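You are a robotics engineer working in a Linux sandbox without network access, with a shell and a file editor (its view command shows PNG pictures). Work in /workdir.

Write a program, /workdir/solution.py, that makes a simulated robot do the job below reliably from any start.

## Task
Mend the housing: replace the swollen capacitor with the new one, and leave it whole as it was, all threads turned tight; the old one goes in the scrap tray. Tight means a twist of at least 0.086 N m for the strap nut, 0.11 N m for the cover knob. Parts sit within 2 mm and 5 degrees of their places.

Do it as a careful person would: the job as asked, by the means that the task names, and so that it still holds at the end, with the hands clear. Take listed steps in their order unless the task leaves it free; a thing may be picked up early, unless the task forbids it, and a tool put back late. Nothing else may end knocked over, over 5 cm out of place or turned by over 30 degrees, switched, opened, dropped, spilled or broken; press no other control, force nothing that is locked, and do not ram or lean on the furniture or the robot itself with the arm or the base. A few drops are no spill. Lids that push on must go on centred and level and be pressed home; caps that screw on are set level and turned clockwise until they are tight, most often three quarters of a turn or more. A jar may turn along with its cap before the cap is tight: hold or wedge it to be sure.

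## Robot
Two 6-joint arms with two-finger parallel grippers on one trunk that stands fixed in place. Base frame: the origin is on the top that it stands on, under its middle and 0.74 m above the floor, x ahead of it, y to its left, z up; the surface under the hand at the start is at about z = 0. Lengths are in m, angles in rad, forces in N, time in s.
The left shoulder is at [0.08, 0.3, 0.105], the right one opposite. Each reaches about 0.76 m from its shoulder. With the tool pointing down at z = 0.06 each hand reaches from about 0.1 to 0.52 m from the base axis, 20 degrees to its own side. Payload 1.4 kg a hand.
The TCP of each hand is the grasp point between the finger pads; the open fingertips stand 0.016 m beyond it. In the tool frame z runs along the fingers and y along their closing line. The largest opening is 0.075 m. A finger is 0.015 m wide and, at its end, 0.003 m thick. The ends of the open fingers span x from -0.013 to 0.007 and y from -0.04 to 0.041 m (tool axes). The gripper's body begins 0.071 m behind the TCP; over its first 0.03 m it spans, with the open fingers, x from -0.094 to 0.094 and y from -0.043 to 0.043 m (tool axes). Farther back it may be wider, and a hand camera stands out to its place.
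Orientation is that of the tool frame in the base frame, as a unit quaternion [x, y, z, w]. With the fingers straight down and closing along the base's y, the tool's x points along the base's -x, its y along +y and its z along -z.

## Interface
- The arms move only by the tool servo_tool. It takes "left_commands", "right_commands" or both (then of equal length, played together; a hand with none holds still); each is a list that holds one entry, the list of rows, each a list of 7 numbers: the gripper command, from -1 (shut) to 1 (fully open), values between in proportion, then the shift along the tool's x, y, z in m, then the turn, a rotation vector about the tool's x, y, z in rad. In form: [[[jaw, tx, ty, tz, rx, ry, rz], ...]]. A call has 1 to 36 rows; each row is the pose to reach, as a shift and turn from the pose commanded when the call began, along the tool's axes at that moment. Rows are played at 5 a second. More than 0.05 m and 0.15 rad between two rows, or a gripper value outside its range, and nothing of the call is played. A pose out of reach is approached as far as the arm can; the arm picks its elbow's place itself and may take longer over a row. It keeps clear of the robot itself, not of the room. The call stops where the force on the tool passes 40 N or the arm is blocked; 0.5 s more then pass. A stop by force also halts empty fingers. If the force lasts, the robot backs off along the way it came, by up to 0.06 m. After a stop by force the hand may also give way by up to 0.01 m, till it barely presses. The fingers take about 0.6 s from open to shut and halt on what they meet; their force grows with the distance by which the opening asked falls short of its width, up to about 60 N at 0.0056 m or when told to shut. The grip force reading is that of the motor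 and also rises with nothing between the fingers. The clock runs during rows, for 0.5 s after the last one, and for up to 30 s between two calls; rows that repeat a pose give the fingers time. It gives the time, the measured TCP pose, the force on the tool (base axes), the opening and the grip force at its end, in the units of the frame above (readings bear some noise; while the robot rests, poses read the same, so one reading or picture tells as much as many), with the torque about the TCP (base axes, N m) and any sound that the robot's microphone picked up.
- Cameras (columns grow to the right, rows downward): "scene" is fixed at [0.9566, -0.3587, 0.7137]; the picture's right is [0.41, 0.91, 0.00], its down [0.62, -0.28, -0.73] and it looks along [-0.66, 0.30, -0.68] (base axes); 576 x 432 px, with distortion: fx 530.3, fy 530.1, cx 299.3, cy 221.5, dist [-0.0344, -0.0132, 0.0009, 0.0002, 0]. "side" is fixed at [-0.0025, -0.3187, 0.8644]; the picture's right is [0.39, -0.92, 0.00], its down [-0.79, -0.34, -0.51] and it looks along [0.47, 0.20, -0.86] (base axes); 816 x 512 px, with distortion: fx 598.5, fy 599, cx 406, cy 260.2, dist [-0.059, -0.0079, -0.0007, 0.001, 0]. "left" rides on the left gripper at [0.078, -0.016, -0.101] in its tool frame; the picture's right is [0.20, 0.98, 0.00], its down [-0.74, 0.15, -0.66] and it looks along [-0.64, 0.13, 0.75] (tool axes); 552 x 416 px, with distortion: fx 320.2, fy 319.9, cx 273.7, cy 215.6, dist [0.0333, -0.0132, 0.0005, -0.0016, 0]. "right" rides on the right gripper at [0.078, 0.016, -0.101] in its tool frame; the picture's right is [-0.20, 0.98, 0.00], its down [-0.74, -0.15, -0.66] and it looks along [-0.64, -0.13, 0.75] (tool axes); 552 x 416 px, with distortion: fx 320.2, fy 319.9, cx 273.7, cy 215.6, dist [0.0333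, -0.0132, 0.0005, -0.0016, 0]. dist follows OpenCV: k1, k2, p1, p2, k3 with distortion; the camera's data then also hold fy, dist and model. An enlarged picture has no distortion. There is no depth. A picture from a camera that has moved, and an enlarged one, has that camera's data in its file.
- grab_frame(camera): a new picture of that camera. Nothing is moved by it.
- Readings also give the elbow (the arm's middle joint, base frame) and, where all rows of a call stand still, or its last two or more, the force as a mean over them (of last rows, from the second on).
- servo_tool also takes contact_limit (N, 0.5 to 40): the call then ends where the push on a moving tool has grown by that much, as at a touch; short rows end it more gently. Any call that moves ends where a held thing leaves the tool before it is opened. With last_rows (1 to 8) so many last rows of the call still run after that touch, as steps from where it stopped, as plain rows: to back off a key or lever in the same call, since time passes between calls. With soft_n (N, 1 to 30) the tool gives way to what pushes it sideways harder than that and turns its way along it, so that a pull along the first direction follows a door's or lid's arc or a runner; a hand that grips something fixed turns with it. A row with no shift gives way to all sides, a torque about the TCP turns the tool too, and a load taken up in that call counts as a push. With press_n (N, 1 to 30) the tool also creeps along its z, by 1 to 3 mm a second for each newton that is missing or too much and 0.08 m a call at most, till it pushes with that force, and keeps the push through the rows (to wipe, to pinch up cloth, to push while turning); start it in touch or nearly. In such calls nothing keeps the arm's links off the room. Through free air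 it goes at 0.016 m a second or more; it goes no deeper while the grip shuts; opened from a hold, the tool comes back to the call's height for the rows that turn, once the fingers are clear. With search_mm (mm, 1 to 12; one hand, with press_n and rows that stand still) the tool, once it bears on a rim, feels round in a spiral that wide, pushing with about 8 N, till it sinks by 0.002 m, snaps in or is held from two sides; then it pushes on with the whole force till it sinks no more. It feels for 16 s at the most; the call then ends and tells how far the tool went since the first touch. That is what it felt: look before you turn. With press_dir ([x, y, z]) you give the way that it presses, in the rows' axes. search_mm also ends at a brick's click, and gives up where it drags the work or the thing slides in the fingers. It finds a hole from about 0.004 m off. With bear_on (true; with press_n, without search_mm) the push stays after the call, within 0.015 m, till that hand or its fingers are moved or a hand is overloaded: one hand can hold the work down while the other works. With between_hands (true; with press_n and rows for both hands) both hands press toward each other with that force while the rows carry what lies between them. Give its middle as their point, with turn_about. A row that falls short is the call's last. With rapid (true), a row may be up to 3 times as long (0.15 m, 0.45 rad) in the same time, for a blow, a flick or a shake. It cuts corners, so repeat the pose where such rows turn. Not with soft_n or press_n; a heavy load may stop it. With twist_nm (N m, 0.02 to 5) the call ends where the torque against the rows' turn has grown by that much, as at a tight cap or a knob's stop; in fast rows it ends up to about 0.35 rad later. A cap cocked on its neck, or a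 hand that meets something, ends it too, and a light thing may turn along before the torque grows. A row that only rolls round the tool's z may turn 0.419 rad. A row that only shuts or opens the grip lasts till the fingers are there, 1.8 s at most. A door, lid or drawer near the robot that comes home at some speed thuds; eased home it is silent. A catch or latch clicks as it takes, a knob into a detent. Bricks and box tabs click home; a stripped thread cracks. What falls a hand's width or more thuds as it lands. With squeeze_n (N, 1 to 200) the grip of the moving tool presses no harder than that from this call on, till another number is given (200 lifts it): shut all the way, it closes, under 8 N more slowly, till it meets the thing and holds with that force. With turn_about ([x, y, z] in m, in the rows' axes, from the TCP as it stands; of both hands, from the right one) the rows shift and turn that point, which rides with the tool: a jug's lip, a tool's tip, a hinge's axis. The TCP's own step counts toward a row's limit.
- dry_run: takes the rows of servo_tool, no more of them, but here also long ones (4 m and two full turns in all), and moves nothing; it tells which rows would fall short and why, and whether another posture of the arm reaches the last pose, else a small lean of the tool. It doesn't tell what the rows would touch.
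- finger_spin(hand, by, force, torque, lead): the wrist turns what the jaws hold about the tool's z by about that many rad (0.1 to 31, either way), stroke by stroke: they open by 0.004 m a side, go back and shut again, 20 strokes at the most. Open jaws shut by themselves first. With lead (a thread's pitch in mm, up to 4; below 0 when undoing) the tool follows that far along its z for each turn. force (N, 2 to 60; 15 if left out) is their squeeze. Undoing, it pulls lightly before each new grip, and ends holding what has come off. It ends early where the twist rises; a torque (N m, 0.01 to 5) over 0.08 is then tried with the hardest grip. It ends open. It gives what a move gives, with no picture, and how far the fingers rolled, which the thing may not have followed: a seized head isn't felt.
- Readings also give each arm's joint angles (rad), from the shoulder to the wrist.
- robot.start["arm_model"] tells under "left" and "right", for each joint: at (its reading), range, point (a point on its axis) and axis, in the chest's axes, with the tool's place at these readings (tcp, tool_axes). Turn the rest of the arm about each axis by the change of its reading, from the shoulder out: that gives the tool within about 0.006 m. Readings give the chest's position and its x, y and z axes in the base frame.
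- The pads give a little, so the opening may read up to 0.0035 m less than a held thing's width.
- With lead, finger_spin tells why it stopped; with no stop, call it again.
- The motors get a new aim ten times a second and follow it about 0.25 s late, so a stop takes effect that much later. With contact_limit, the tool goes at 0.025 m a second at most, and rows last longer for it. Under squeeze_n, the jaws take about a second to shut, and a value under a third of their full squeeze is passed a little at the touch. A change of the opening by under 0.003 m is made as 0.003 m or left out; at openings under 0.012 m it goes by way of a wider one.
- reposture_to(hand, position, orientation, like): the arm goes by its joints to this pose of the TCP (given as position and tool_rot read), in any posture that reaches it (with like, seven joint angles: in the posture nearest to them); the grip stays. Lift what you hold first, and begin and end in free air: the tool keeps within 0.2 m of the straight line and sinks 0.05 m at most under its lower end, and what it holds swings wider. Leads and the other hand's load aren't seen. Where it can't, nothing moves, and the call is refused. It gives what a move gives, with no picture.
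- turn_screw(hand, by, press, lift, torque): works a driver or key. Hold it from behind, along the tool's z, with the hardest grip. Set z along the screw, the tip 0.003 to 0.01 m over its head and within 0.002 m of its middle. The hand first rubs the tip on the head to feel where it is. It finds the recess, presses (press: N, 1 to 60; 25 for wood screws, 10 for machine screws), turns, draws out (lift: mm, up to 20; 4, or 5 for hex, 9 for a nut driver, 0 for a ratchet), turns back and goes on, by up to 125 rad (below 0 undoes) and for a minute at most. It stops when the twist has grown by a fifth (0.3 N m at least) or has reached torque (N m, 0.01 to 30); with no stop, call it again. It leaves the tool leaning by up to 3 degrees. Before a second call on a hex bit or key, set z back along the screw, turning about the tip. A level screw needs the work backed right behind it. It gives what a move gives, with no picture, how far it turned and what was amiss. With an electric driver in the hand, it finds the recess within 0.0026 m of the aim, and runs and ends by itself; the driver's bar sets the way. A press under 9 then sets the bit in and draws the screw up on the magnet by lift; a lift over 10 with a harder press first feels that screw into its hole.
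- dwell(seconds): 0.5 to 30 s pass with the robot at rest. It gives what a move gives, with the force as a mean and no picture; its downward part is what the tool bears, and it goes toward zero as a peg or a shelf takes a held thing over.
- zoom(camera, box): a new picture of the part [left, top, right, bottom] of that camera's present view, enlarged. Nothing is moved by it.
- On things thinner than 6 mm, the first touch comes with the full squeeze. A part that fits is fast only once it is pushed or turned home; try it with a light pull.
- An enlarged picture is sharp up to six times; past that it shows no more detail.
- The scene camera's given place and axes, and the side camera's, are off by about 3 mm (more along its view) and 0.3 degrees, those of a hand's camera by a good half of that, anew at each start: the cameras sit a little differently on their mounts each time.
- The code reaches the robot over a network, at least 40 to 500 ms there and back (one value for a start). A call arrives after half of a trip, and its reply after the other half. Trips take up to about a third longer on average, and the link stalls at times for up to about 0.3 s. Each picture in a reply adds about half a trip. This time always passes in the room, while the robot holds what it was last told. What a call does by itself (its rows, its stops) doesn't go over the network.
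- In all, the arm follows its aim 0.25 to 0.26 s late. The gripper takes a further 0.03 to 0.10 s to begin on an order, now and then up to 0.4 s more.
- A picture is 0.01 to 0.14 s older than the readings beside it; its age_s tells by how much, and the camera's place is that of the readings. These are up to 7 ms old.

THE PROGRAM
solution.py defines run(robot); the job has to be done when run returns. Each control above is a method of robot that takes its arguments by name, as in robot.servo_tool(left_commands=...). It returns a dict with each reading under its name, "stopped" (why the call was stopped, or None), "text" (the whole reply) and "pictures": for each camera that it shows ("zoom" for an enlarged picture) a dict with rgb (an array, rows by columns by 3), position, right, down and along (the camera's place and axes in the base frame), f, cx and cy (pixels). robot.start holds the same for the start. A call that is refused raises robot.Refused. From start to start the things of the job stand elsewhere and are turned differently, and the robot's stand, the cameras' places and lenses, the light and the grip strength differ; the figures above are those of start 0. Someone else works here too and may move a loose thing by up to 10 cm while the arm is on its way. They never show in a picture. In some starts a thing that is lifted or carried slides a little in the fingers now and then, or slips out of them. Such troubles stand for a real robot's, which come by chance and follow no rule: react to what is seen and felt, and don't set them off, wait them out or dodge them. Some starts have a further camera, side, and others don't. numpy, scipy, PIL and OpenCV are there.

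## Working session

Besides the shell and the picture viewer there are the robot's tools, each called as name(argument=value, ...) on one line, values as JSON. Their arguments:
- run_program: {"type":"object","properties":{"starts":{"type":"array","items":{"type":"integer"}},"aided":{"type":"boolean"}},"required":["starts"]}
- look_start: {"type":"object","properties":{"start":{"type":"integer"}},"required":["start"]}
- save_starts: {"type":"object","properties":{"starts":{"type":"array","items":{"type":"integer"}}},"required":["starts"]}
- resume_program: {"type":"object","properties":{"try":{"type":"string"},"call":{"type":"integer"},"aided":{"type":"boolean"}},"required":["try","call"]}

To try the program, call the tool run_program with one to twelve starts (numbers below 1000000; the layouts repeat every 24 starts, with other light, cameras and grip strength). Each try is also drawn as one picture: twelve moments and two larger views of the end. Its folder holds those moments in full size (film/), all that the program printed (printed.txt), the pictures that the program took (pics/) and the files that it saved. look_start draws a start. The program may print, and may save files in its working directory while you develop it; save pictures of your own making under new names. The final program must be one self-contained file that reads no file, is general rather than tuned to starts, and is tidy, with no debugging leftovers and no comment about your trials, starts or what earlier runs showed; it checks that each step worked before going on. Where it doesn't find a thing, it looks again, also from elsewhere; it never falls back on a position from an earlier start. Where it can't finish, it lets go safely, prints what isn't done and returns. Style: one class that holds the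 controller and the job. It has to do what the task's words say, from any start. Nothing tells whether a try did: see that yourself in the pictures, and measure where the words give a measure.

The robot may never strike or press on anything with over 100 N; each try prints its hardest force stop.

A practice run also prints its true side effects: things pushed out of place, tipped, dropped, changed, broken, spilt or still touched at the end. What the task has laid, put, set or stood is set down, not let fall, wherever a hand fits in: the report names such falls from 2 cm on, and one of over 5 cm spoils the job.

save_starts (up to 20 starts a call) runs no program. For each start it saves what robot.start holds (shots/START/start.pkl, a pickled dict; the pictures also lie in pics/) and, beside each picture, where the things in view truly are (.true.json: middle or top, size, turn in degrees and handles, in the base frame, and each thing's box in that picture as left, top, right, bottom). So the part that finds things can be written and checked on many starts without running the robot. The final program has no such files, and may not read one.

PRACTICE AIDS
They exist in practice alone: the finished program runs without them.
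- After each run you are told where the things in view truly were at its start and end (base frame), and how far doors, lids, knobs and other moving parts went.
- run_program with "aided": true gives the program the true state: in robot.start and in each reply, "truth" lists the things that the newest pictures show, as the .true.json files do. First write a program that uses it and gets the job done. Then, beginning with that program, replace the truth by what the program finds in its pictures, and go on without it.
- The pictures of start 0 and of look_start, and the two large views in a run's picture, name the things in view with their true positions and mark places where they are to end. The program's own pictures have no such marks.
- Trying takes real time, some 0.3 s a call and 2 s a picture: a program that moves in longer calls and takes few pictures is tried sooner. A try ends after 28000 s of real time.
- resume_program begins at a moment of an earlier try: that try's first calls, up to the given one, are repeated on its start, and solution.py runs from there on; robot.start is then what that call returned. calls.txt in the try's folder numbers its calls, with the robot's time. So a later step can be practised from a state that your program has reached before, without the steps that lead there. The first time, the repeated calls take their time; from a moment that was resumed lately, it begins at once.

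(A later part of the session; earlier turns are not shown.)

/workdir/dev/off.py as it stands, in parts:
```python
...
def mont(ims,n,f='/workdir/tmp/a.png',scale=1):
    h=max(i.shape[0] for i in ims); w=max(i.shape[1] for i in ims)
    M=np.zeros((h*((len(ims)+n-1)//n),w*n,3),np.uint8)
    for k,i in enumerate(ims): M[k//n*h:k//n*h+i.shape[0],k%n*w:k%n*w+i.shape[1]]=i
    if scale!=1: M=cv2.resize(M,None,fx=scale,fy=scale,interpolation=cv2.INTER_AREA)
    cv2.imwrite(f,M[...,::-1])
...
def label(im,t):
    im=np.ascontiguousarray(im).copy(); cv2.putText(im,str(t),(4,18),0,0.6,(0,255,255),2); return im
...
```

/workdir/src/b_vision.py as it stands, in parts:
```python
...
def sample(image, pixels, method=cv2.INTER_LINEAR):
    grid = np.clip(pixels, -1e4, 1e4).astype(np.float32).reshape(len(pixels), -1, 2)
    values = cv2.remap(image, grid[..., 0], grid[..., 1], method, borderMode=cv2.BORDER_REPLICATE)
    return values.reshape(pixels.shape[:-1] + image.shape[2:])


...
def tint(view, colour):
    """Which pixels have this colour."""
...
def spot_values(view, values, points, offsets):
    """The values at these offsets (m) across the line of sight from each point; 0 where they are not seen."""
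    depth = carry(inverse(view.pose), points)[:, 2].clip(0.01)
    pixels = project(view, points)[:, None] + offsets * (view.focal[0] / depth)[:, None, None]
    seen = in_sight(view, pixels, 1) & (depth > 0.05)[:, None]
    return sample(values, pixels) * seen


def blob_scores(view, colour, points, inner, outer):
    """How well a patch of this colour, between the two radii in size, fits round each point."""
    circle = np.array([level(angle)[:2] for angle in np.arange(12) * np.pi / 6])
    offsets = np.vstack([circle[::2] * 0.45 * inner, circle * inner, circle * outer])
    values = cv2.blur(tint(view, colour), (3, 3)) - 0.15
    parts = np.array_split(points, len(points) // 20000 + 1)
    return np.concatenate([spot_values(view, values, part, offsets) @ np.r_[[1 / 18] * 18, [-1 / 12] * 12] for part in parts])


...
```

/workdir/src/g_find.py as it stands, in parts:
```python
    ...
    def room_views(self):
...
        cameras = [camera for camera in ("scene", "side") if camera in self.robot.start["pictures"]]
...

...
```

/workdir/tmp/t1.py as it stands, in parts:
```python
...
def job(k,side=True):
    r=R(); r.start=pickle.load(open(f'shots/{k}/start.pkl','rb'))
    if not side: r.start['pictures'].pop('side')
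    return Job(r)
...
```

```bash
                count = int(max(np.linalg.norm(step[:3]) / 0.048, np.linalg.norm(step[3:]) / (0.44 if "rapid" in options else 0.148))) + 1
                if len(rows) + count > 36:
                    break
                for k in range(count):
                    row = nudged(last, step * (k + 1) / count)
                    turn = unwound(rotvec(row), turn)
                    rows.append([arm.jaw, *row[:3, 3].tolist(), *turn.tolist()])
                last = origin @ poses.pop(0)
            stopped, rows = self.command(rows, **options), []
        return stopped

    def straight(self, goal, pace=0.03, start=None, near=None, margin=0.005):
        """Joint readings along a straight line to goal, or None where the arm cannot follow it."""
        start, near = (self.tool(), self.joints()) if start is None else (start, near)
        step = difference(goal, start)
        count = int(max(np.linalg.norm(step[:3]) / pace, np.linalg.norm(step[3:]) / min(0.13, 20 * pace))) + 1
        path = []
        for k in range(count):
            near = self.joints_for(nudged(start, step * (k + 1) / count), near, margin)
            if near is None:
                return None
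            path.append(near)
        return path

    def slide(self, goal, pace=0.02, **options):
        path = self.straight(goal, pace)
        if path is None:
            raise Mishap("a place is out of the arm's reach")
        return self.play(path, **options)

    def settle(self, goal, tolerance=0.5 * MM, tries=3):
        """Creep to goal until the hand rests within tolerance of it."""
        for _ in range(tries):
            error = difference(goal, self.tool())
            if np.linalg.norm(error[:3]) + 0.03 * np.linalg.norm(error[3:]) < tolerance:
                break
            self.slide(goal, 0.01)

    def sweep(self, q0, q1):
        """Joint readings in even steps from one posture to another."""
        fine = [chain(self.arm, q0 + (q1 - q0) * share)[0] for share in np.linspace(0, 1, 9)]
        steps = np.array([difference(b, a) for a, b in zip(fine, fine[1:])])
        length = max(np.linalg.norm(steps[:, :3], axis=1).max() / 0.04, np.linalg.norm(steps[:, 3:], axis=1).max() / 0.13)
        count = int(max(8 * length, np.abs(q1 - q0).max() / 0.16)) + 1
        return [q0 + (q1 - q0) * (k + 1) / count for k in range(count)]

    def set_jaw(self, opening=None, **options):
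        """Open the fingers to this width, or shut them."""
        self.play([], jaw_for(opening), **options)
E
python3 - <<'E'
s=open('/workdir/src/a_geom.py').read()
s=s.replace('''def tool_down(''','''def flattened(place):
    """The place set upright on the table."""
    return upright(place[:3, 3] * (1, 1, 0), heading(place[:3, 0]))


def unwound(turn, before):
    """The rotation vector for the same turn that follows on from the one before."""
    return min((turn, turn - 2 * np.pi * unit(turn)), key=lambda option: np.linalg.norm(option - before))


def jaw_for(opening):
    return -1.0 if opening is None else float(np.clip(opening / 0.0375 - 1, -1, 1))


def tool_down(''',1)
open('/workdir/src/a_geom.py','w').write(s)
E
cat > src/f_plan.py <<'E'

    # -------------------------------------------------------------- planning moves

    def place(self, thing):
        frames = {"table": lambda: np.eye(4), "housing": self.housing, "hand": self.tool}
        return frames[thing.holder]() @ thing.local

    def middle(self, thing):
        return carry(self.place(thing), thing.kind.middle)

    def home(self, thing):
        return self.housing() @ thing.seat

    def solids(self, thing, place=None):
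        place = self.place(thing) if place is None else place
        return [(place @ local, size) for local, size in thing.kind.solids]

    def foot(self, arm):
        x, y, _ = arm.points[0] / MM
        return [brick(x, y, 80, 200, 0, 12), drum(x, y, 55, 0, 160)]

    def links(self, arm):
        return [(pose(point), np.array([LINK])) for point in link_points(chain(arm, self.joints(arm))[1])]

    def obstacles(self, ignored=None):
        """All that the working arm has to keep clear of; its own foot comes first."""
        idle = next(arm for arm in self.arms.values() if arm is not self.arm)
        hand = [(self.read_pose(idle) @ place, size) for place, size in (brick(-5, 0, 215, 140, -160, -35), brick(-20, 0, 85, 120, -35, 25))]
        things = [thing for thing in self.things.values() if thing.holder != "hand" and thing is not ignored]
        return self.foot(self.arm) + self.foot(idle) + self.links(idle) + hand + MAST + [solid for thing in things for solid in self.solids(thing)]

    def hand_points(self, opening):
        return self.arm.skin[:, :3] + self.arm.skin[:, 3:] * EY * opening / 2

    def room(self, q, points, solids):
        """At this posture, how far these points of the hand and the arm's links stay from the solids and from the table."""
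        tool, joints, _ = self.true_chain(q)
        points = carry(tool, points)
        return np.array([min(clearance(points, solids), clearance(link_points(joints), solids[2:], LINK + 0.03) - LINK), points[:, 2].min()])

    def access(self, goal, lift, opening, solids, margin):
        """Whether the hand can come to goal in a straight line from this shift off it."""
        points, need = self.hand_points(opening), (margin, 2.5 * MM)
        if carry(goal, points)[:, 2].min() < need[1] or clearance(carry(goal, points), solids, margin) < margin:
            return False
        q = self.joints_for(goal)
        path = None if q is None else self.straight(shifted(goal, lift), 0.015, goal, q, 0.03)
        return path is not None and all((self.room(step, points, solids) >= need).all() for step in [q] + path)

    def steepest(self, point, roll=0.0):
        """The most upright pose in which the hand comfortably reaches a point, or None."""
        out = self.outward(point)
        goals = (tool_down(point, out + roll, lean, out) for lean in np.arange(0, 1.5, 0.1))
        return next((goal for goal in goals if self.joints_for(goal, margin=0.06) is not None), None)

    def detours(self, q):
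        """This posture, and some that lie above it or nearer to the arm's base."""
        tool = self.true_chain(q)[0]
        point, out = tool[:3, 3], self.outward(tool[:3, 3])
        roll, base, radius = wrap(facing(tool) - out), self.arm.points[0] * (1, 1, 0), self.reach(point)
        places = [(radius, point[2] + 0.05), (min(radius, 0.5), 0.16), (min(radius, 0.45), 0.23), (0.25, 0.2), (0.3, 0.3), (0.28, 0.42)]
        goals = [self.steepest(base + distance * level(out) + height * EZ, np.clip(roll, -1.8, 1.8)) for distance, height in places]
        postures = [self.joints_for(goal) for goal in [shifted(tool, 0.03 * EZ)] + goals if goal is not None]
        return [q] + [posture for posture in postures if posture is not None]

    def route(self, end):
        """Joint readings along a clear way to this posture, or None."""
        start, solids, points = self.joints(), self.obstacles(), self.hand_points(self.gap())
        if self.held:
            points = np.vstack([points, carry(self.held.local, self.held.kind.skin)])
        ends = [(self.true_chain(q)[0][:3, 3], self.room(q, points, solids) - MM) for q in (start, end)]
        known = {}

        def free(q):
            tip = self.true_chain(q)[0][:3, 3]
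            need = np.min([room + 0.2 * np.linalg.norm(tip - at) for at, room in ends] + [(0.016, 0.025)], axis=0)
            return (self.room(q, points, solids) >= need).all()

        def clear(a, b):
            if (id(a), id(b)) not in known:
                known[id(a), id(b)] = a is b or all(map(free, np.linspace(a, b, 3 * len(self.sweep(a, b)) + 1)[1:]))
            return known[id(a), id(b)]

        ways = [(start, start, end, end)]
        if not clear(start, end):
            lasts = self.detours(end)
            ways = [(start, first, last, end) for first in self.detours(start) for last in lasts]
        for way in sorted(ways, key=lambda way: np.linalg.norm(np.diff(way, axis=0)[:, :5], axis=1).sum()):
            legs = [(a, b) for a, b in zip(way, way[1:]) if a is not b]
            if all(clear(*leg) for leg in legs):
                return [q for a, b in legs for q in self.sweep(a, b) + [b]][:-1]
        return None

    def travel(self, goal):
        end = self.joints_for(goal, margin=0.01)
        path = None if end is None else self.route(end)
        if path is None:
            raise Mishap("there is no clear way for the arm")
        self.play(path)

    def vantages(self, point, distance, rolls=ROLLS):
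        """Poses from which the hand's camera looks down on a point from beyond the fingertips, the best first."""
        out, solids, options = self.outward(point), self.obstacles(), []
        for roll in rolls:
            for lean in np.arange(0.0, 1.3, 0.12):
                goal = tool_down(point, out + roll, lean, out) @ pose((-0.005, 0, -distance))
                if self.access(goal, CENTRE, WIDE, solids, 0.02) and carry(goal, self.hand_points(WIDE))[:, 2].min() > 0.035:
                    options.append((unit((goal @ self.arm.mount)[:3, 3] - point)[2] - 0.06 * abs(roll), goal))
                    break
        return [goal for _, goal in sorted(options, key=lambda option: -option[0])]

    def spots(self, thing, near):
        """Bare places on the table where this thing can be left, the handiest first."""
        side = int(len(self.cells) ** 0.5)
        room = cv2.distanceTransform(self.bare.reshape(side, side).astype(np.uint8), cv2.DIST_L2, 5).ravel() * 0.005
        radius, span = np.linalg.norm(thing.kind.size[:2]) / 2 if thing.kind.period else thing.kind.size[0] / 2, self.reach(self.cells)
        usable = (room > radius + 0.012) & (span > 0.15) & (span < 0.5)
        points, room, span = self.cells[usable], room[usable], span[usable]
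        for solid in self.obstacles(thing) + [solid for name, (_, solids) in self.reserved.items() if name != thing.name for solid in solids]:
            room = np.min([room] + [distances(points + height * EZ, solid) for height in (0.002, 0.02, 0.07)], axis=0)
        room -= radius
        scores = 2 * room.clip(max=0.045) - np.linalg.norm(points - near * (1, 1, 0), axis=1) - 2 * (np.abs(span - 0.3) - 0.06).clip(0)
        return points[peaks(points, np.where(room > 0.014, scores, -np.inf), 0.03, -np.inf, 40)] if len(points) else points

    def resting(self, thing, turn, spot):
        """The place in which the thing, turned this way, rests with its middle over a spot."""
        middle = turn @ thing.kind.middle
        return pose(spot - np.r_[middle[:2], (thing.kind.skin @ turn[2]).min()], turn)

    def landings(self, thing, grip, up, spots, opening, margin=0.008):
        """Poses in which the hand can leave a thing that it holds at grip on these spots, with its own direction up pointing up."""
        solids, hand = self.obstacles(thing), raising(up) @ grip[:3, :3].T
        keep_clear = [points for name, (points, _) in self.reserved.items() if name != thing.name and len(points)]
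        for spot in spots:
            for roll in ROLLS:
                turn = rot(EZ * (self.outward(spot) + roll - facing(hand))) @ raising(up)
                place = self.resting(thing, turn, spot)
                if any(clearance(points, self.solids(thing, place)) < 0.012 for points in keep_clear):
                    break
                goal = place @ inverse(grip)
                if self.access(goal, self.backing(goal), opening, solids, margin):
                    yield goal

    def backing(self, goal):
        """The shift by which the hand draws back from a thing on the table."""
        return 0.042 * unit(EZ - 0.6 * goal[:3, 2])

    def holds(self, thing, place, leans=None):
        """Poses in which the hand holds an upright thing as it has to for fitting it."""
        point = carry(place, thing.kind.hold * EZ)
        yaws = heading(place[:3, 1]) + np.array([0, np.pi]) if thing.kind.period else self.outward(point) + ROLLS
        return (tip_at(point, yaw, lean) for lean in leans or thing.kind.leans for yaw in yaws)

    def fits_seat(self, thing, goal):
        """Whether the hand can bring the thing to its seat, or take it from there, in this pose."""
        lift = (thing.kind.entry + 0.008) * EZ
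        return self.access(goal, lift, thing.kind.opening, self.obstacles(thing), 0.5 * MM)

    def turning_range(self, thing):
        """The lean, and the first and last yaw, of the longest stroke that the hand can make round a thread."""
        point, solids = carry(self.home(thing), thing.kind.hold * EZ), self.obstacles(thing)
        yaws, best = self.outward(point) + np.linspace(-1.85, 1.85, 21), (0.5, None)
        for rank, lean in enumerate(thing.kind.leans):
            first = None
            for yaw in yaws:
                free = self.access(tip_at(point, yaw, lean), (thing.kind.entry + 0.008) * EZ, thing.kind.opening, solids, 0.5 * MM)
                first = (yaw if first is None else first) if free else None
                if free and yaw - first - 0.3 * rank > best[0]:
                    best = yaw - first - 0.3 * rank, (lean, first, yaw)
            if best[0] > 3.1:
                break
        if best[1] is None:
            raise Unfinished(f"the hand has no room to turn the {thing.name}")
        return best[1]

    def rough_grips(self, thing):
        """Ways to pick up a thing as it lies: pose, width and opening, with those first that let the hand stand it up."""
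        place, kind, middle = self.place(thing), thing.kind, self.middle(thing)
        down, options = -place[:3, 2], []
        across = unit(np.cross(EZ, down)) if abs(down[2]) < 0.8 else None
        if kind.period:
            axes = [(place[:3, k], kind.width if k == 0 else kind.size[k]) for k in range(3) if abs(place[2, k]) < 0.45]
        elif across is None:
            axes = [(level(self.outward(middle) + turn), kind.width) for turn in np.arange(4) * np.pi / 4]
        else:
            axes = [(across, kind.width), (down, kind.size[2])]
        for axis, width in axes:
            for yaw in heading(axis) + np.array([1, -1]) * np.pi / 2:
                for skew in np.array([0, 8, -8, 16, -16, 24, -24, 34, -34]) * DEG:
                    for lean in np.array([0, 10, 20, 28, 34, 40, 44, 47, 49, 51, 53]) * DEG:
                        for rise in (0.002, 0.005):
                            goal = tip_at(middle + rise * EZ, yaw + skew, lean) @ pose((0, 0, 0.003))
                            slant = np.arccos(goal[:3, 2] @ down)
                            cost = 0.1 * abs(slant - 40 * DEG) + 0.5 * (slant > 42 * DEG) + 0.3 * (slant > 42 * DEG) * lean + 2 * abs(skew) + 10 * rise
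                            options.append((cost, goal, width, min(WIDE, width + 0.016 + 0.025 * abs(skew))))
        return [option[1:] for option in sorted(options, key=lambda option: option[0])]
E
cat > src/g_find.py <<'E'

    # -------------------------------------------------------------- looking

    def look(self, point=None, radius=None):
        """A view from the hand, enlarged to this radius round a point if one is given, with the fingers masked."""
        side, lens = self.arm.side, self.arm.lens
        if point is None:
            picture = self.robot.grab_frame(camera=side)["pictures"][side]
        else:
            lens.pose = self.tool() @ self.camera_mount()
            half = max(radius * lens.focal[0] / np.linalg.norm(point - lens.pose[:3, 3]), lens.size[1] / 12)
            half = np.minimum(half * lens.size / lens.size[1], lens.size / 2)
            middle = np.clip(project(lens, point), half, lens.size - half)
            picture = self.robot.zoom(camera=side, box=[int(round(value)) for value in np.r_[middle - half, middle + half]])["pictures"]["zoom"]
        view = make_view(picture)
        view.q, view.sense, view.gap = self.joints(), self.arm.sense, self.gap()
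        view.read = view.pose @ inverse(self.arm.mount)
        self.place_view(view)
        for solid in finger_solids(view.gap):
            paint(view, view.blind, carry(view.tool, solid), 0.011 * view.focal[0])
        return view

    def place_view(self, view):
        view.tool = self.true_pose(view.q, view.read, view.sense)
        view.pose = view.tool @ self.camera_mount()

    def room_views(self):
        """A new view from each fixed camera, with the robot and the leaflet masked."""
        robot = MAST + [(place, 0.7 * size) for arm in self.arms.values() for place, size in self.links(arm)]
        cameras = [camera for camera in ("scene", "side") if camera in self.robot.start["pictures"]]
        return [masked(make_view(self.robot.grab_frame(camera=camera)["pictures"][camera]), robot) for camera in cameras]

    def without_decoys(self, view, thing):
        """The view with the leaflet and the other things of this one's colour masked."""
        others = [other for other in self.things.values() if other is not thing and other.sure and other.holder != "hand"
                  and other.kind.colour in (None, thing.kind.colour) and not (other.holder == "housing" and self.closed() and other.name != "knob")]
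        return masked(view, [(place, size + 0.004) for other in others for place, size in self.solids(other)[:1 if other.kind is LEAFLET else None]])

    def closed(self):
        return "cover" not in self.things or self.things["cover"].holder == "housing"

    def find_camera(self):
        """Find from the outline of the open fingers where the camera sits on the hand."""
        view = self.look(self.tool()[:3, 3], 0.045)
        view.pose, view.blind = self.arm.mount, np.zeros_like(view.blind)
        shape = finger_outline(view.gap)
        place, _ = slide_shape(view, shape, np.eye(4), 5 * MM)
        fit = fit_shape([view], shape, place, np.r_[[3 * MM] * 3, [1e-5] * 3], np.array([2, 1, 0.6, 0.5]) * MM, np.eye(4))
        if fit.support > 0.7:
            self.arm.guess[11:14] = self.arm.fix[11:14] = -fit.place[:3, 3]
        return fit.support > 0.7

    def map_table(self, views):
        """Add what these views show of the bare table to its map."""
        side = int(len(self.cells) ** 0.5)
        for view in views:
            wood = cv2.medianBlur(tint(view, "wood"), 5)
            bare = spot_values(view, wood, self.cells, np.zeros((1, 2))).reshape(side, side) > 0.5
            bare = cv2.morphologyEx(bare.astype(np.uint8), cv2.MORPH_OPEN, np.ones((5, 5), np.uint8))
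            self.bare |= bare.ravel() > 0

    def survey(self, views):
        """Look in these views for the things that have not been found yet; gives the names of those still missing."""
        things = self.things
        for name, kind in (("housing", HOUSING), ("leaflet", LEAFLET), ("tray", TRAY), ("new capacitor", CAPACITOR), ("board", BOARD)):
            if name in things:
                continue
            thing = SimpleNamespace(name=name, kind=kind, holder="table", local=None, sure=kind is not CAPACITOR)
            seen = [self.without_decoys(view, thing) for view in views]
            if kind is LEAFLET and "housing" in things:
                thing.local = find_leaflet(views, self.middle(things["housing"]))
            elif kind is CAPACITOR:
                thing.local = next((pose(point) for point, score in find_patches(seen, kind) if score > 0.4), None)
            elif kind is BOARD and "new capacitor" in things:
                thing.local = find_flat(seen, kind, self.middle(things["new capacitor"]), 0.16)
            elif kind in (HOUSING, TRAY):
                thing.local = find_flat(seen, kind)
            if thing.local is not None:
                things[name] = thing
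        return [name for name in ("housing", "leaflet", "tray", "new capacitor") if name not in things]

    def sight_housing(self, reach=4 * MM, view=None):
        """Look at the housing and correct the arm by it; tells whether it is where it should be."""
        place, closed = self.housing(), self.closed()
        view = view or self.look(place[:3, 3] + 0.045 * EZ, 0.08 + reach)
        view = masked(view, [(at, size + 0.002) for at, size in self.solids(self.held)] if self.held else [])
        shape = closed_outline if closed else open_outline([name for name, thing in self.things.items() if thing.holder == "housing"])
        spread = np.r_[[0.01] * 3, 0.04, 0.04, 0.1]
        if closed or self.yaw_known:
            fit = fit_shape([view], shape, slide_shape(view, shape, place, reach)[0], spread, np.array([4 if closed else 3, 2, 1, 0.8]) * MM)
        else:
            turns = [place @ upright(CENTRE, yaw) for yaw in np.arange(0, 2 * np.pi, 5 * DEG)]
            fit = recognise(view, shape, turns, reach, spread, np.array([3, 2, 1, 0.8]) * MM)
        if fit.support < (0.55 if closed else 0.7) or fit.count < 60:
            return False
        if not (closed or self.yaw_known):
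            self.move_housing(upright(place[:3, 3], heading(fit.place[:3, 0])))
            cover = self.things["cover"]
            cover.seat = inverse(self.housing()) @ upright(self.housing()[:3, 3], heading(place[:3, 0])) @ cover.seat
            self.yaw_known = True
        elif len(self.sightings) > 4 and np.linalg.norm(difference(fit.place, place)[:2]) > 5 * MM:
            self.move_housing(fit.place)
        self.note(view, fit.place, fit.information)
        return True

    def check_housing(self):
        """Make sure of the housing's place, and find it again if it has been moved."""
        if self.sight_housing() or self.sight_housing(0.025):
            return
        housing = self.things["housing"]
        housing.sure = False
        raise Mishap("the housing is not where it was")

    def sight(self, thing, reach=6 * MM):
        """Look at a thing on the table and take up its place; tells whether it is still there."""
        place, kind = self.place(thing), thing.kind
        view = self.look(self.middle(thing), kind.size.max() * 0.6 + 0.012)
        erect = place[2, 2] > 0.9999
        spread = np.r_[0.006, 0.006, 0.0008, 1e-3, 1e-3, 0.1] if erect else np.r_[0.003, 0.003, 0.002, 0.04, 0.04, 0.06]
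        fit = recognise(view, kind.outline, [place], reach, spread, np.array([2.5, 1.5, 1, 0.7]) * MM)
        if not self.plausible(view, kind, fit):
            return False
        thing.local = upright(fit.place[:3, 3], heading(fit.place[:3, 0])) if erect else fit.place
        return True

    def plausible(self, view, kind, fit):
        """Whether a fit has enough edges, and the thing's colour within them."""
        place, size = kind.solids[-1]
        pixels = project(view, carry(fit.place, skin((place, 0.7 * size), size.max() / 4)))
        seen = in_sight(view, pixels)
        return fit.support > 0.6 and fit.count > 20 and seen.any() and sample(tint(view, kind.colour), pixels[seen]).mean() > 0.15

    def sight_held(self, view=None, strict=True):
        """See how the thing lies in the fingers."""
        thing, kind = self.held, self.held.kind
        view = view or self.look(self.middle(thing), kind.size.max() * 0.6 + 0.012)
        local = SimpleNamespace(**{**vars(view), "pose": self.camera_mount()})
        fits = [fit_shape([local], kind.outline, thing.local, np.r_[2 * MM, 0.5 * MM, 0.8 * MM, 0.02, 0.03, 0.02], np.array([2, 1.2, 0.8, 0.6]) * MM)]
        if fits[0].support < 0.85:
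            pads = np.array([0, 0, 0.01])
            for turn in (0, 0.15, -0.15, 0.35, -0.35, 0.6, -0.6):
                place = slide_shape(local, kind.outline, pose(pads, rot(EY * turn)) @ pose(-pads) @ thing.local, 8 * MM)[0]
                fits.append(fit_shape([local], kind.outline, place, np.r_[4 * MM, 1.5 * MM, 4 * MM, 0.08, 0.12, 0.08], np.array([3, 2, 1, 0.6]) * MM))
            fits[0].support += 0.08
        fit = max(fits, key=lambda entry: entry.support * (entry.count > 20))
        if fit.support > 0.6:
            thing.local = fit.place
        return fit.support > 0.6

    def sight_flat(self, thing, view, reach):
        """Take up the place of the tray or the board from a view of the hand, and correct the arm by it."""
        place = self.place(thing)
        turns = [place @ upright(CENTRE, yaw) for yaw in np.arange(0, np.pi, 9 * DEG)]
        fit = recognise(view, thing.kind.outline, turns, reach, np.r_[0.01, 0.01, 0.005, 0.02, 0.02, 0.1], np.array([6, 4, 2, 1.5]) * MM)
        if fit.support < 0.6 or fit.count < 60:
            return False
        thing.local = flattened(self.note(view, fit.place, fit.information, flat=True))
        return True

    def spot(self, thing, point):
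        """Look for a thing, lying in any way, round this point."""
        kind, wide = thing.kind, self.look()
        board = self.things.get("board")
        if board and np.linalg.norm(self.middle(board) - point) < 0.13:
            self.sight_flat(board, wide, 0.025)
        for foot, _ in find_patches([self.without_decoys(wide, thing)], kind, point, 0.14)[:3]:
            if kind is TRAY:
                thing.local = upright(foot)
                if self.sight_flat(thing, wide, 0.04):
                    return True
                continue
            view = self.look(foot + kind.middle[2] * EZ, kind.size.max() * 0.6 + 0.02)
            middle = foot + kind.middle[2] * EZ
            places = [pose(middle - turn @ kind.middle, turn) for turn in postures(kind)]
            fit = recognise(view, kind.outline, places, 0.3 * kind.size.max() + 0.004, np.r_[0.01, 0.01, 0.006, 0.15, 0.15, 0.15], np.array([3, 2, 1.5, 1, 0.7]) * MM)
            if self.plausible(view, kind, fit):
                yaw = heading(fit.place[:3, 0]) if kind.period else heading(thing.local[:3, 0])
                thing.local = upright(fit.place[:3, 3], yaw) if fit.place[2, 2] > 0.98 else fit.place
                return True
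        return False

    def clues(self, thing):
        """Places at which to look for a thing, the likeliest first."""
        last = self.middle(thing) * (1, 1, 0)
        yield last
        for region in ((last, 0.2), ((0.15, 0), 0.7)):
            yield from (point for point, _ in find_patches([self.without_decoys(view, thing) for view in self.room_views()], thing.kind, *region)[:2])
        yield from (last + 0.1 * level(turn) for turn in np.arange(6) * np.pi / 3)

    def locate(self, thing):
        """Find a thing on the table with the hand's camera, wherever it has got to."""
        if not self.held:
            self.set_jaw(WIDE)
        for point in self.clues(thing):
            for goal in self.vantages(point + 0.01 * EZ, 0.13 if thing.kind.size.max() > 0.1 else 0.1)[:1]:
                self.travel(goal)
                if self.spot(thing, point):
                    thing.sure = True
                    return
        raise Unfinished(f"the {thing.name} cannot be found")
E
rm src/f_find.py
cat >> src/d_parts.py <<'E'


def postures(kind):
    """The ways in which a part may lie, as rotations."""
    yaws = np.arange(0, 2 * np.pi, 15 * DEG)
    if kind is COVER:
        return [np.eye(3)]
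    if not kind.period:
        return [np.eye(3)] + [rot(EZ * yaw) @ rot(EX * np.pi / 2) for yaw in yaws] + [rot(EX * np.pi)] * (kind is KNOB)
    tilts = [rot(EX * tilt * DEG) for tilt in (70, 90, 110)] + [rot(EY * np.pi / 2)] * (kind is not STRAP)
    return [rot(EZ * yaw) @ tilt for tilt in tilts for yaw in yaws] + [rot(EZ * yaw) @ rot(EX * tilt) for tilt in (0, np.pi) for yaw in yaws[:12]]


def masked(view, solids):
    """A copy of the view that is blind to these solids."""
    view = SimpleNamespace(**{**vars(view), "blind": view.blind.copy()})
    for solid in solids:
        points = skin(solid, solid[1].max() / 2)
        points = points[carry(inverse(view.pose), points)[:, 2] > 0.02]
        if len(points):
            paint(view, view.blind, points)
    return view


def find_patches(views, kind, centre=(0.15, 0), reach=0.7):
    """Places on the table where a patch of the thing's colour and size shows, the likeliest first, with their scores."""
    points = lattice(centre, reach, kind.radii[0] / 2)
    scores = sum(blob_scores(view, kind.colour, points + kind.middle[2] * EZ, *kind.radii) for view in views)
    return [(points[index], scores[index]) for index in peaks(points, scores, kind.radii[1], 0.15, 4)]


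def find_flat(views, kind, *region):
    """The place of a large thing that stands flat on the table, or None."""
    best = 0.95, None
    for point, score in find_patches(views, kind, *region):
        places = [upright(point, yaw) for yaw in np.arange(0, kind.period or 0.1, 12 * DEG)]
        fits = [recognise(view, kind.outline, places, 0.036, np.r_[0.02, 0.02, 1e-4, 1e-3, 1e-3, 0.2], np.array([8, 5, 3, 3]) * MM) for view in views]
        fit = max(fits, key=lambda entry: entry.support * entry.count)
        best = max(best, (fit.support + 0.6 * score, flattened(fit.place)), key=lambda entry: entry[0])
    return best[1]


def find_leaflet(views, housing):
    """The place of the leaflet, whose face is turned toward the housing, or None."""
    marks, weights = leaflet_marks()
    points, yaws = lattice(housing, 0.54, 0.03), np.arange(0, 2 * np.pi, 9 * DEG)
    offsets = housing[:2] - points[:, :2]
    ahead, aside = offsets @ np.array([np.sin(yaws), -np.cos(yaws)]), offsets @ np.array([np.cos(yaws), np.sin(yaws)])
    scores = sum(pattern_scores(view, marks, weights, points, yaws) for view in views) * ((ahead > 0.17) & (np.abs(aside) < 0.3))
    best = 0.3, None
    for index in peaks(points, scores.max(1), 0.05, 0.1, 8):
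        point, yaw = points[index], yaws[scores[index].argmax()]
        for step in (0.008, 0.003):
            near, turns = lattice(point, 4 * step, step), yaw + np.arange(-4, 5) * 5 * step
            fine = sum(pattern_scores(view, marks, weights, near, turns) for view in views)
            point, yaw = near[fine.max(1).argmax()], turns[fine.max(0).argmax()]
        best = max(best, (fine.max(), upright(point, yaw)), key=lambda entry: entry[0])
    return best[1]
E
cat > tmp/t1.py <<'E'
exec(open('dev/off.py').read()); exec(''.join(open(f).read() for f in sorted(glob.glob('src/[e-z]_*.py'))))
class R:
    def grab_frame(s,camera): return s.start
def job(k,side=True):
    r=R(); r.start=pickle.load(open(f'shots/{k}/start.pkl','rb'))
    if not side: r.start['pictures'].pop('side')
    return Job(r)
NAMES={'housing':('brown switch housing',1e-9),'leaflet':('switch housing leaflet',360),'tray':('scrap tray',180),'new capacitor':('new capacitor',1e-9),'board':('spares board',180)}
if __name__=='__main__':
  side=int(sys.argv[1]); ims=[]
  for k in range(int(sys.argv[2]),int(sys.argv[3])):
    t0=time.time(); j=job(k,side); T=truths(k); V=j.room_views(); out=''
    miss=j.survey(V)
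    for n,(tn,per) in NAMES.items():
        if n not in j.things: out+=f' {n} NONE'
        elif tn in T:
            P=j.things[n].local; e=np.linalg.norm(P[:2,3]-T[tn]['centre'][:2])*1000; a=wrap(heading(P[:3,0])/DEG-T[tn]['yaw'],per)
            if e>24 or abs(a)>6: out+=f' {n} {e:.0f} {a:.0f}'
    if out: print(k,side,out,flush=True)
    j.map_table(V); n=int(len(j.cells)**.5); im=np.dstack([j.bare.reshape(n,n)*200]*3).astype(np.uint8)
    for t in j.things.values():
        for so in j.solids(t): im[(distances(j.cells+.005*EZ,so)<0.002).reshape(n,n)]=(255,0,0)
    ims.append(label(im[::-1,::-1],k))
  mont(ims,8,f'/workdir/tmp/m{side}.png',.8)
E
(python3 tmp/t1.py 1 24 48 > tmp/o1.txt 2>&1 &  python3 tmp/t1.py 0 24 48 > tmp/o2.txt 2>&1; wait); cat tmp/o1.txt tmp/o2.txt
```

```text
Traceback (most recent call last):
  File "/workdir/tmp/t1.py", line 20, in <module>
    j.map_table(V); n=int(len(j.cells)**.5); im=np.dstack([j.bare.reshape(n,n)*200]*3).astype(np.uint8)
    ~~~~~~~~~~~^^^
  File "<string>", line 499, in map_table
  File "<string>", line 427, in spot_values
  File "<string>", line 197, in in_sight
  File "<string>", line 191, in sample
cv2.error: OpenCV(4.12.0) /io/opencv/modules/imgproc/src/imgwarp.cpp:1713: error: (-215:Assertion failed) dst.cols < SHRT_MAX && dst.rows < SHRT_MAX && src.cols < SHRT_MAX && src.rows < SHRT_MAX in function 'remap'

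Traceback (most recent call last):
  File "/workdir/tmp/t1.py", line 20, in <module>
    j.map_table(V); n=int(len(j.cells)**.5); im=np.dstack([j.bare.reshape(n,n)*200]*3).astype(np.uint8)
    ~~~~~~~~~~~^^^
  File "<string>", line 499, in map_table
  File "<string>", line 427, in spot_values
  File "<string>", line 197, in in_sight
  File "<string>", line 191, in sample
cv2.error: OpenCV(4.12.0) /io/opencv/modules/imgproc/src/imgwarp.cpp:1713: error: (-215:Assertion failed) dst.cols < SHRT_MAX && dst.rows < SHRT_MAX && src.cols < SHRT_MAX && src.rows < SHRT_MAX in function 'remap'
```

```bash
cd /workdir && python3 - <<'E'
s=open('src/b_vision.py').read()
s=s.replace('''    values = cv2.remap(image, grid[..., 0], grid[..., 1], method, borderMode=cv2.BORDER_REPLICATE)
    return values.reshape(''','''    values = [cv2.remap(image, grid[k:k + 30000], None, method, borderMode=cv2.BORDER_REPLICATE) for k in range(0, len(grid), 30000)]
    return np.concatenate(values).reshape(''')
s=s.replace('''    parts = np.array_split(points, len(points) // 20000 + 1)
    return np.concatenate([spot_values(view, values, part, offsets) @ np.r_[[1 / 18] * 18, [-1 / 12] * 12] for part in parts])''','''    return spot_values(view, values, points, offsets) @ np.r_[[1 / 18] * 18, [-1 / 12] * 12]''')
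open('src/b_vision.py','w').write(s)
E
(python3 tmp/t1.py 1 24 48 > tmp/o1.txt 2>&1 &  python3 tmp/t1.py 0 24 48 > tmp/o2.txt 2>&1; wait); cat tmp/o1.txt tmp/o2.txt; python3 -c "
import cv2,numpy as np
cv2.imwrite('tmp/a.png',np.vstack([cv2.imread('tmp/m1.png'),cv2.imread('tmp/m0.png')]))"
```

```text
27 1  tray 2 -88
31 1  new capacitor 27 -0 board 25 -1
37 1  board 12 -90
42 1  tray 12 -89
47 1  tray 8 -90 new capacitor NONE board NONE
28 0  board 86 81
31 0  leaflet 518 165 new capacitor 27 -0 board 25 -1
32 0  new capacitor 26 0
34 0  tray NONE
35 0  new capacitor NONE board NONE
37 0  board 12 -90
43 0  leaflet 300 64 tray 25 89
44 0  new capacitor 24 -0
46 0  tray NONE
47 0  leaflet 541 160 tray 18 -90 new capacitor NONE board NONE
```

View /workdir/tmp/a.png

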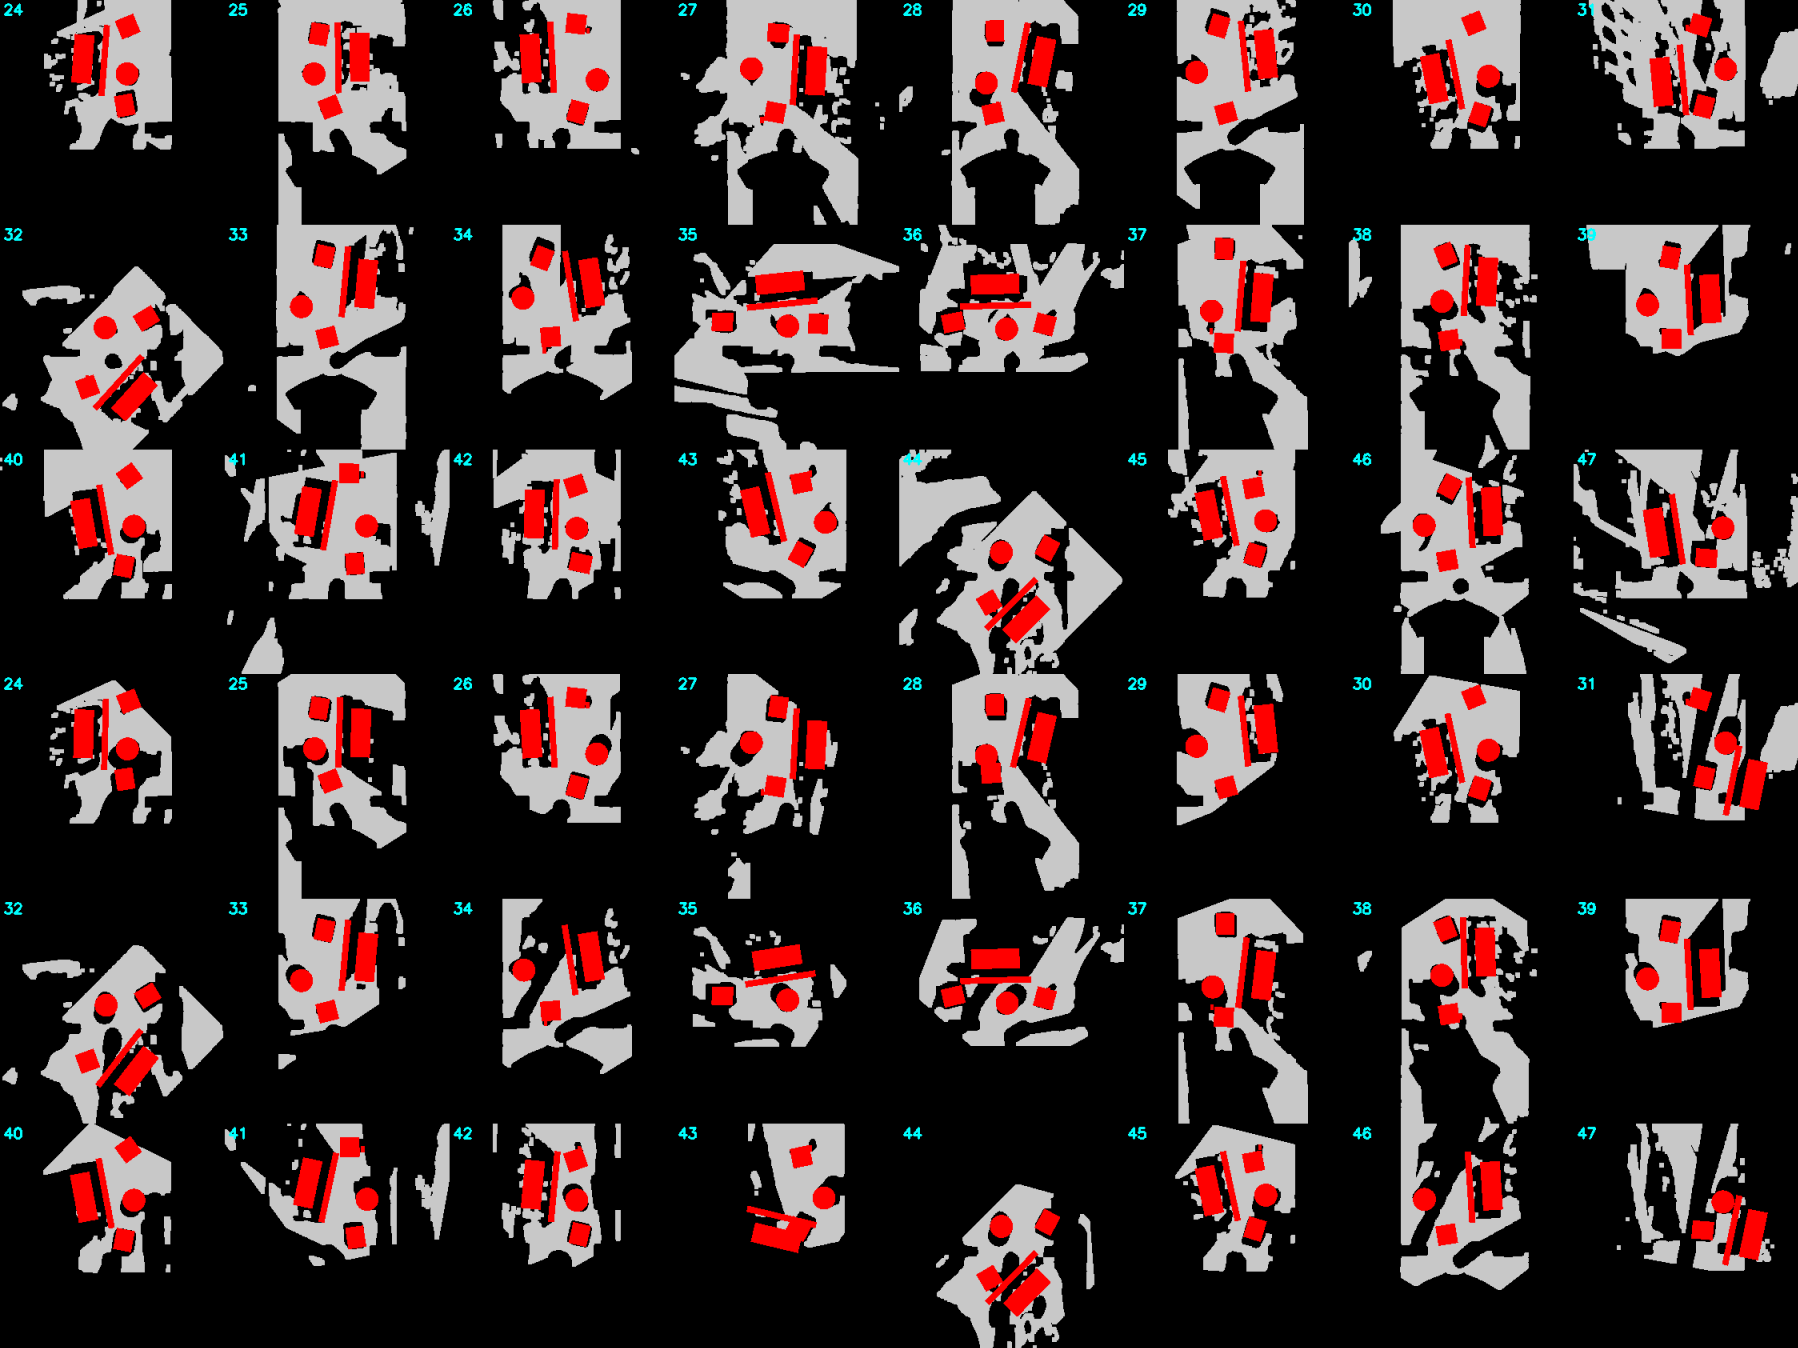

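```bash
cd /workdir && cat > tmp/t2.py <<'E'
exec(open('tmp/t1.py').read().split("if __name__")[0])
ims=[]
for k,c in((27,0),(39,0),(44,1),(47,0),(47,1),(31,0),(43,0),(46,0),(34,0)):
    j=job(k); v=j.room_views()[c]; im=v.rgb.copy(); w=tint(v,'wood')>0
    cs,_=cv2.findContours(cv2.medianBlur(w.astype(np.uint8),5),cv2.RETR_LIST,cv2.CHAIN_APPROX_NONE); cv2.drawContours(im,cs,-1,(0,255,0),1)
    cs,_=cv2.findContours(v.blind,cv2.RETR_LIST,cv2.CHAIN_APPROX_NONE); cv2.drawContours(im,cs,-1,(255,0,255),1)
    if c: im=cv2.resize(im,None,fx=.705,fy=.705)
    ims.append(label(im,k))
mont(ims,3,scale=.85)
E
python3 tmp/t2.py
```

```text
(no output)
```

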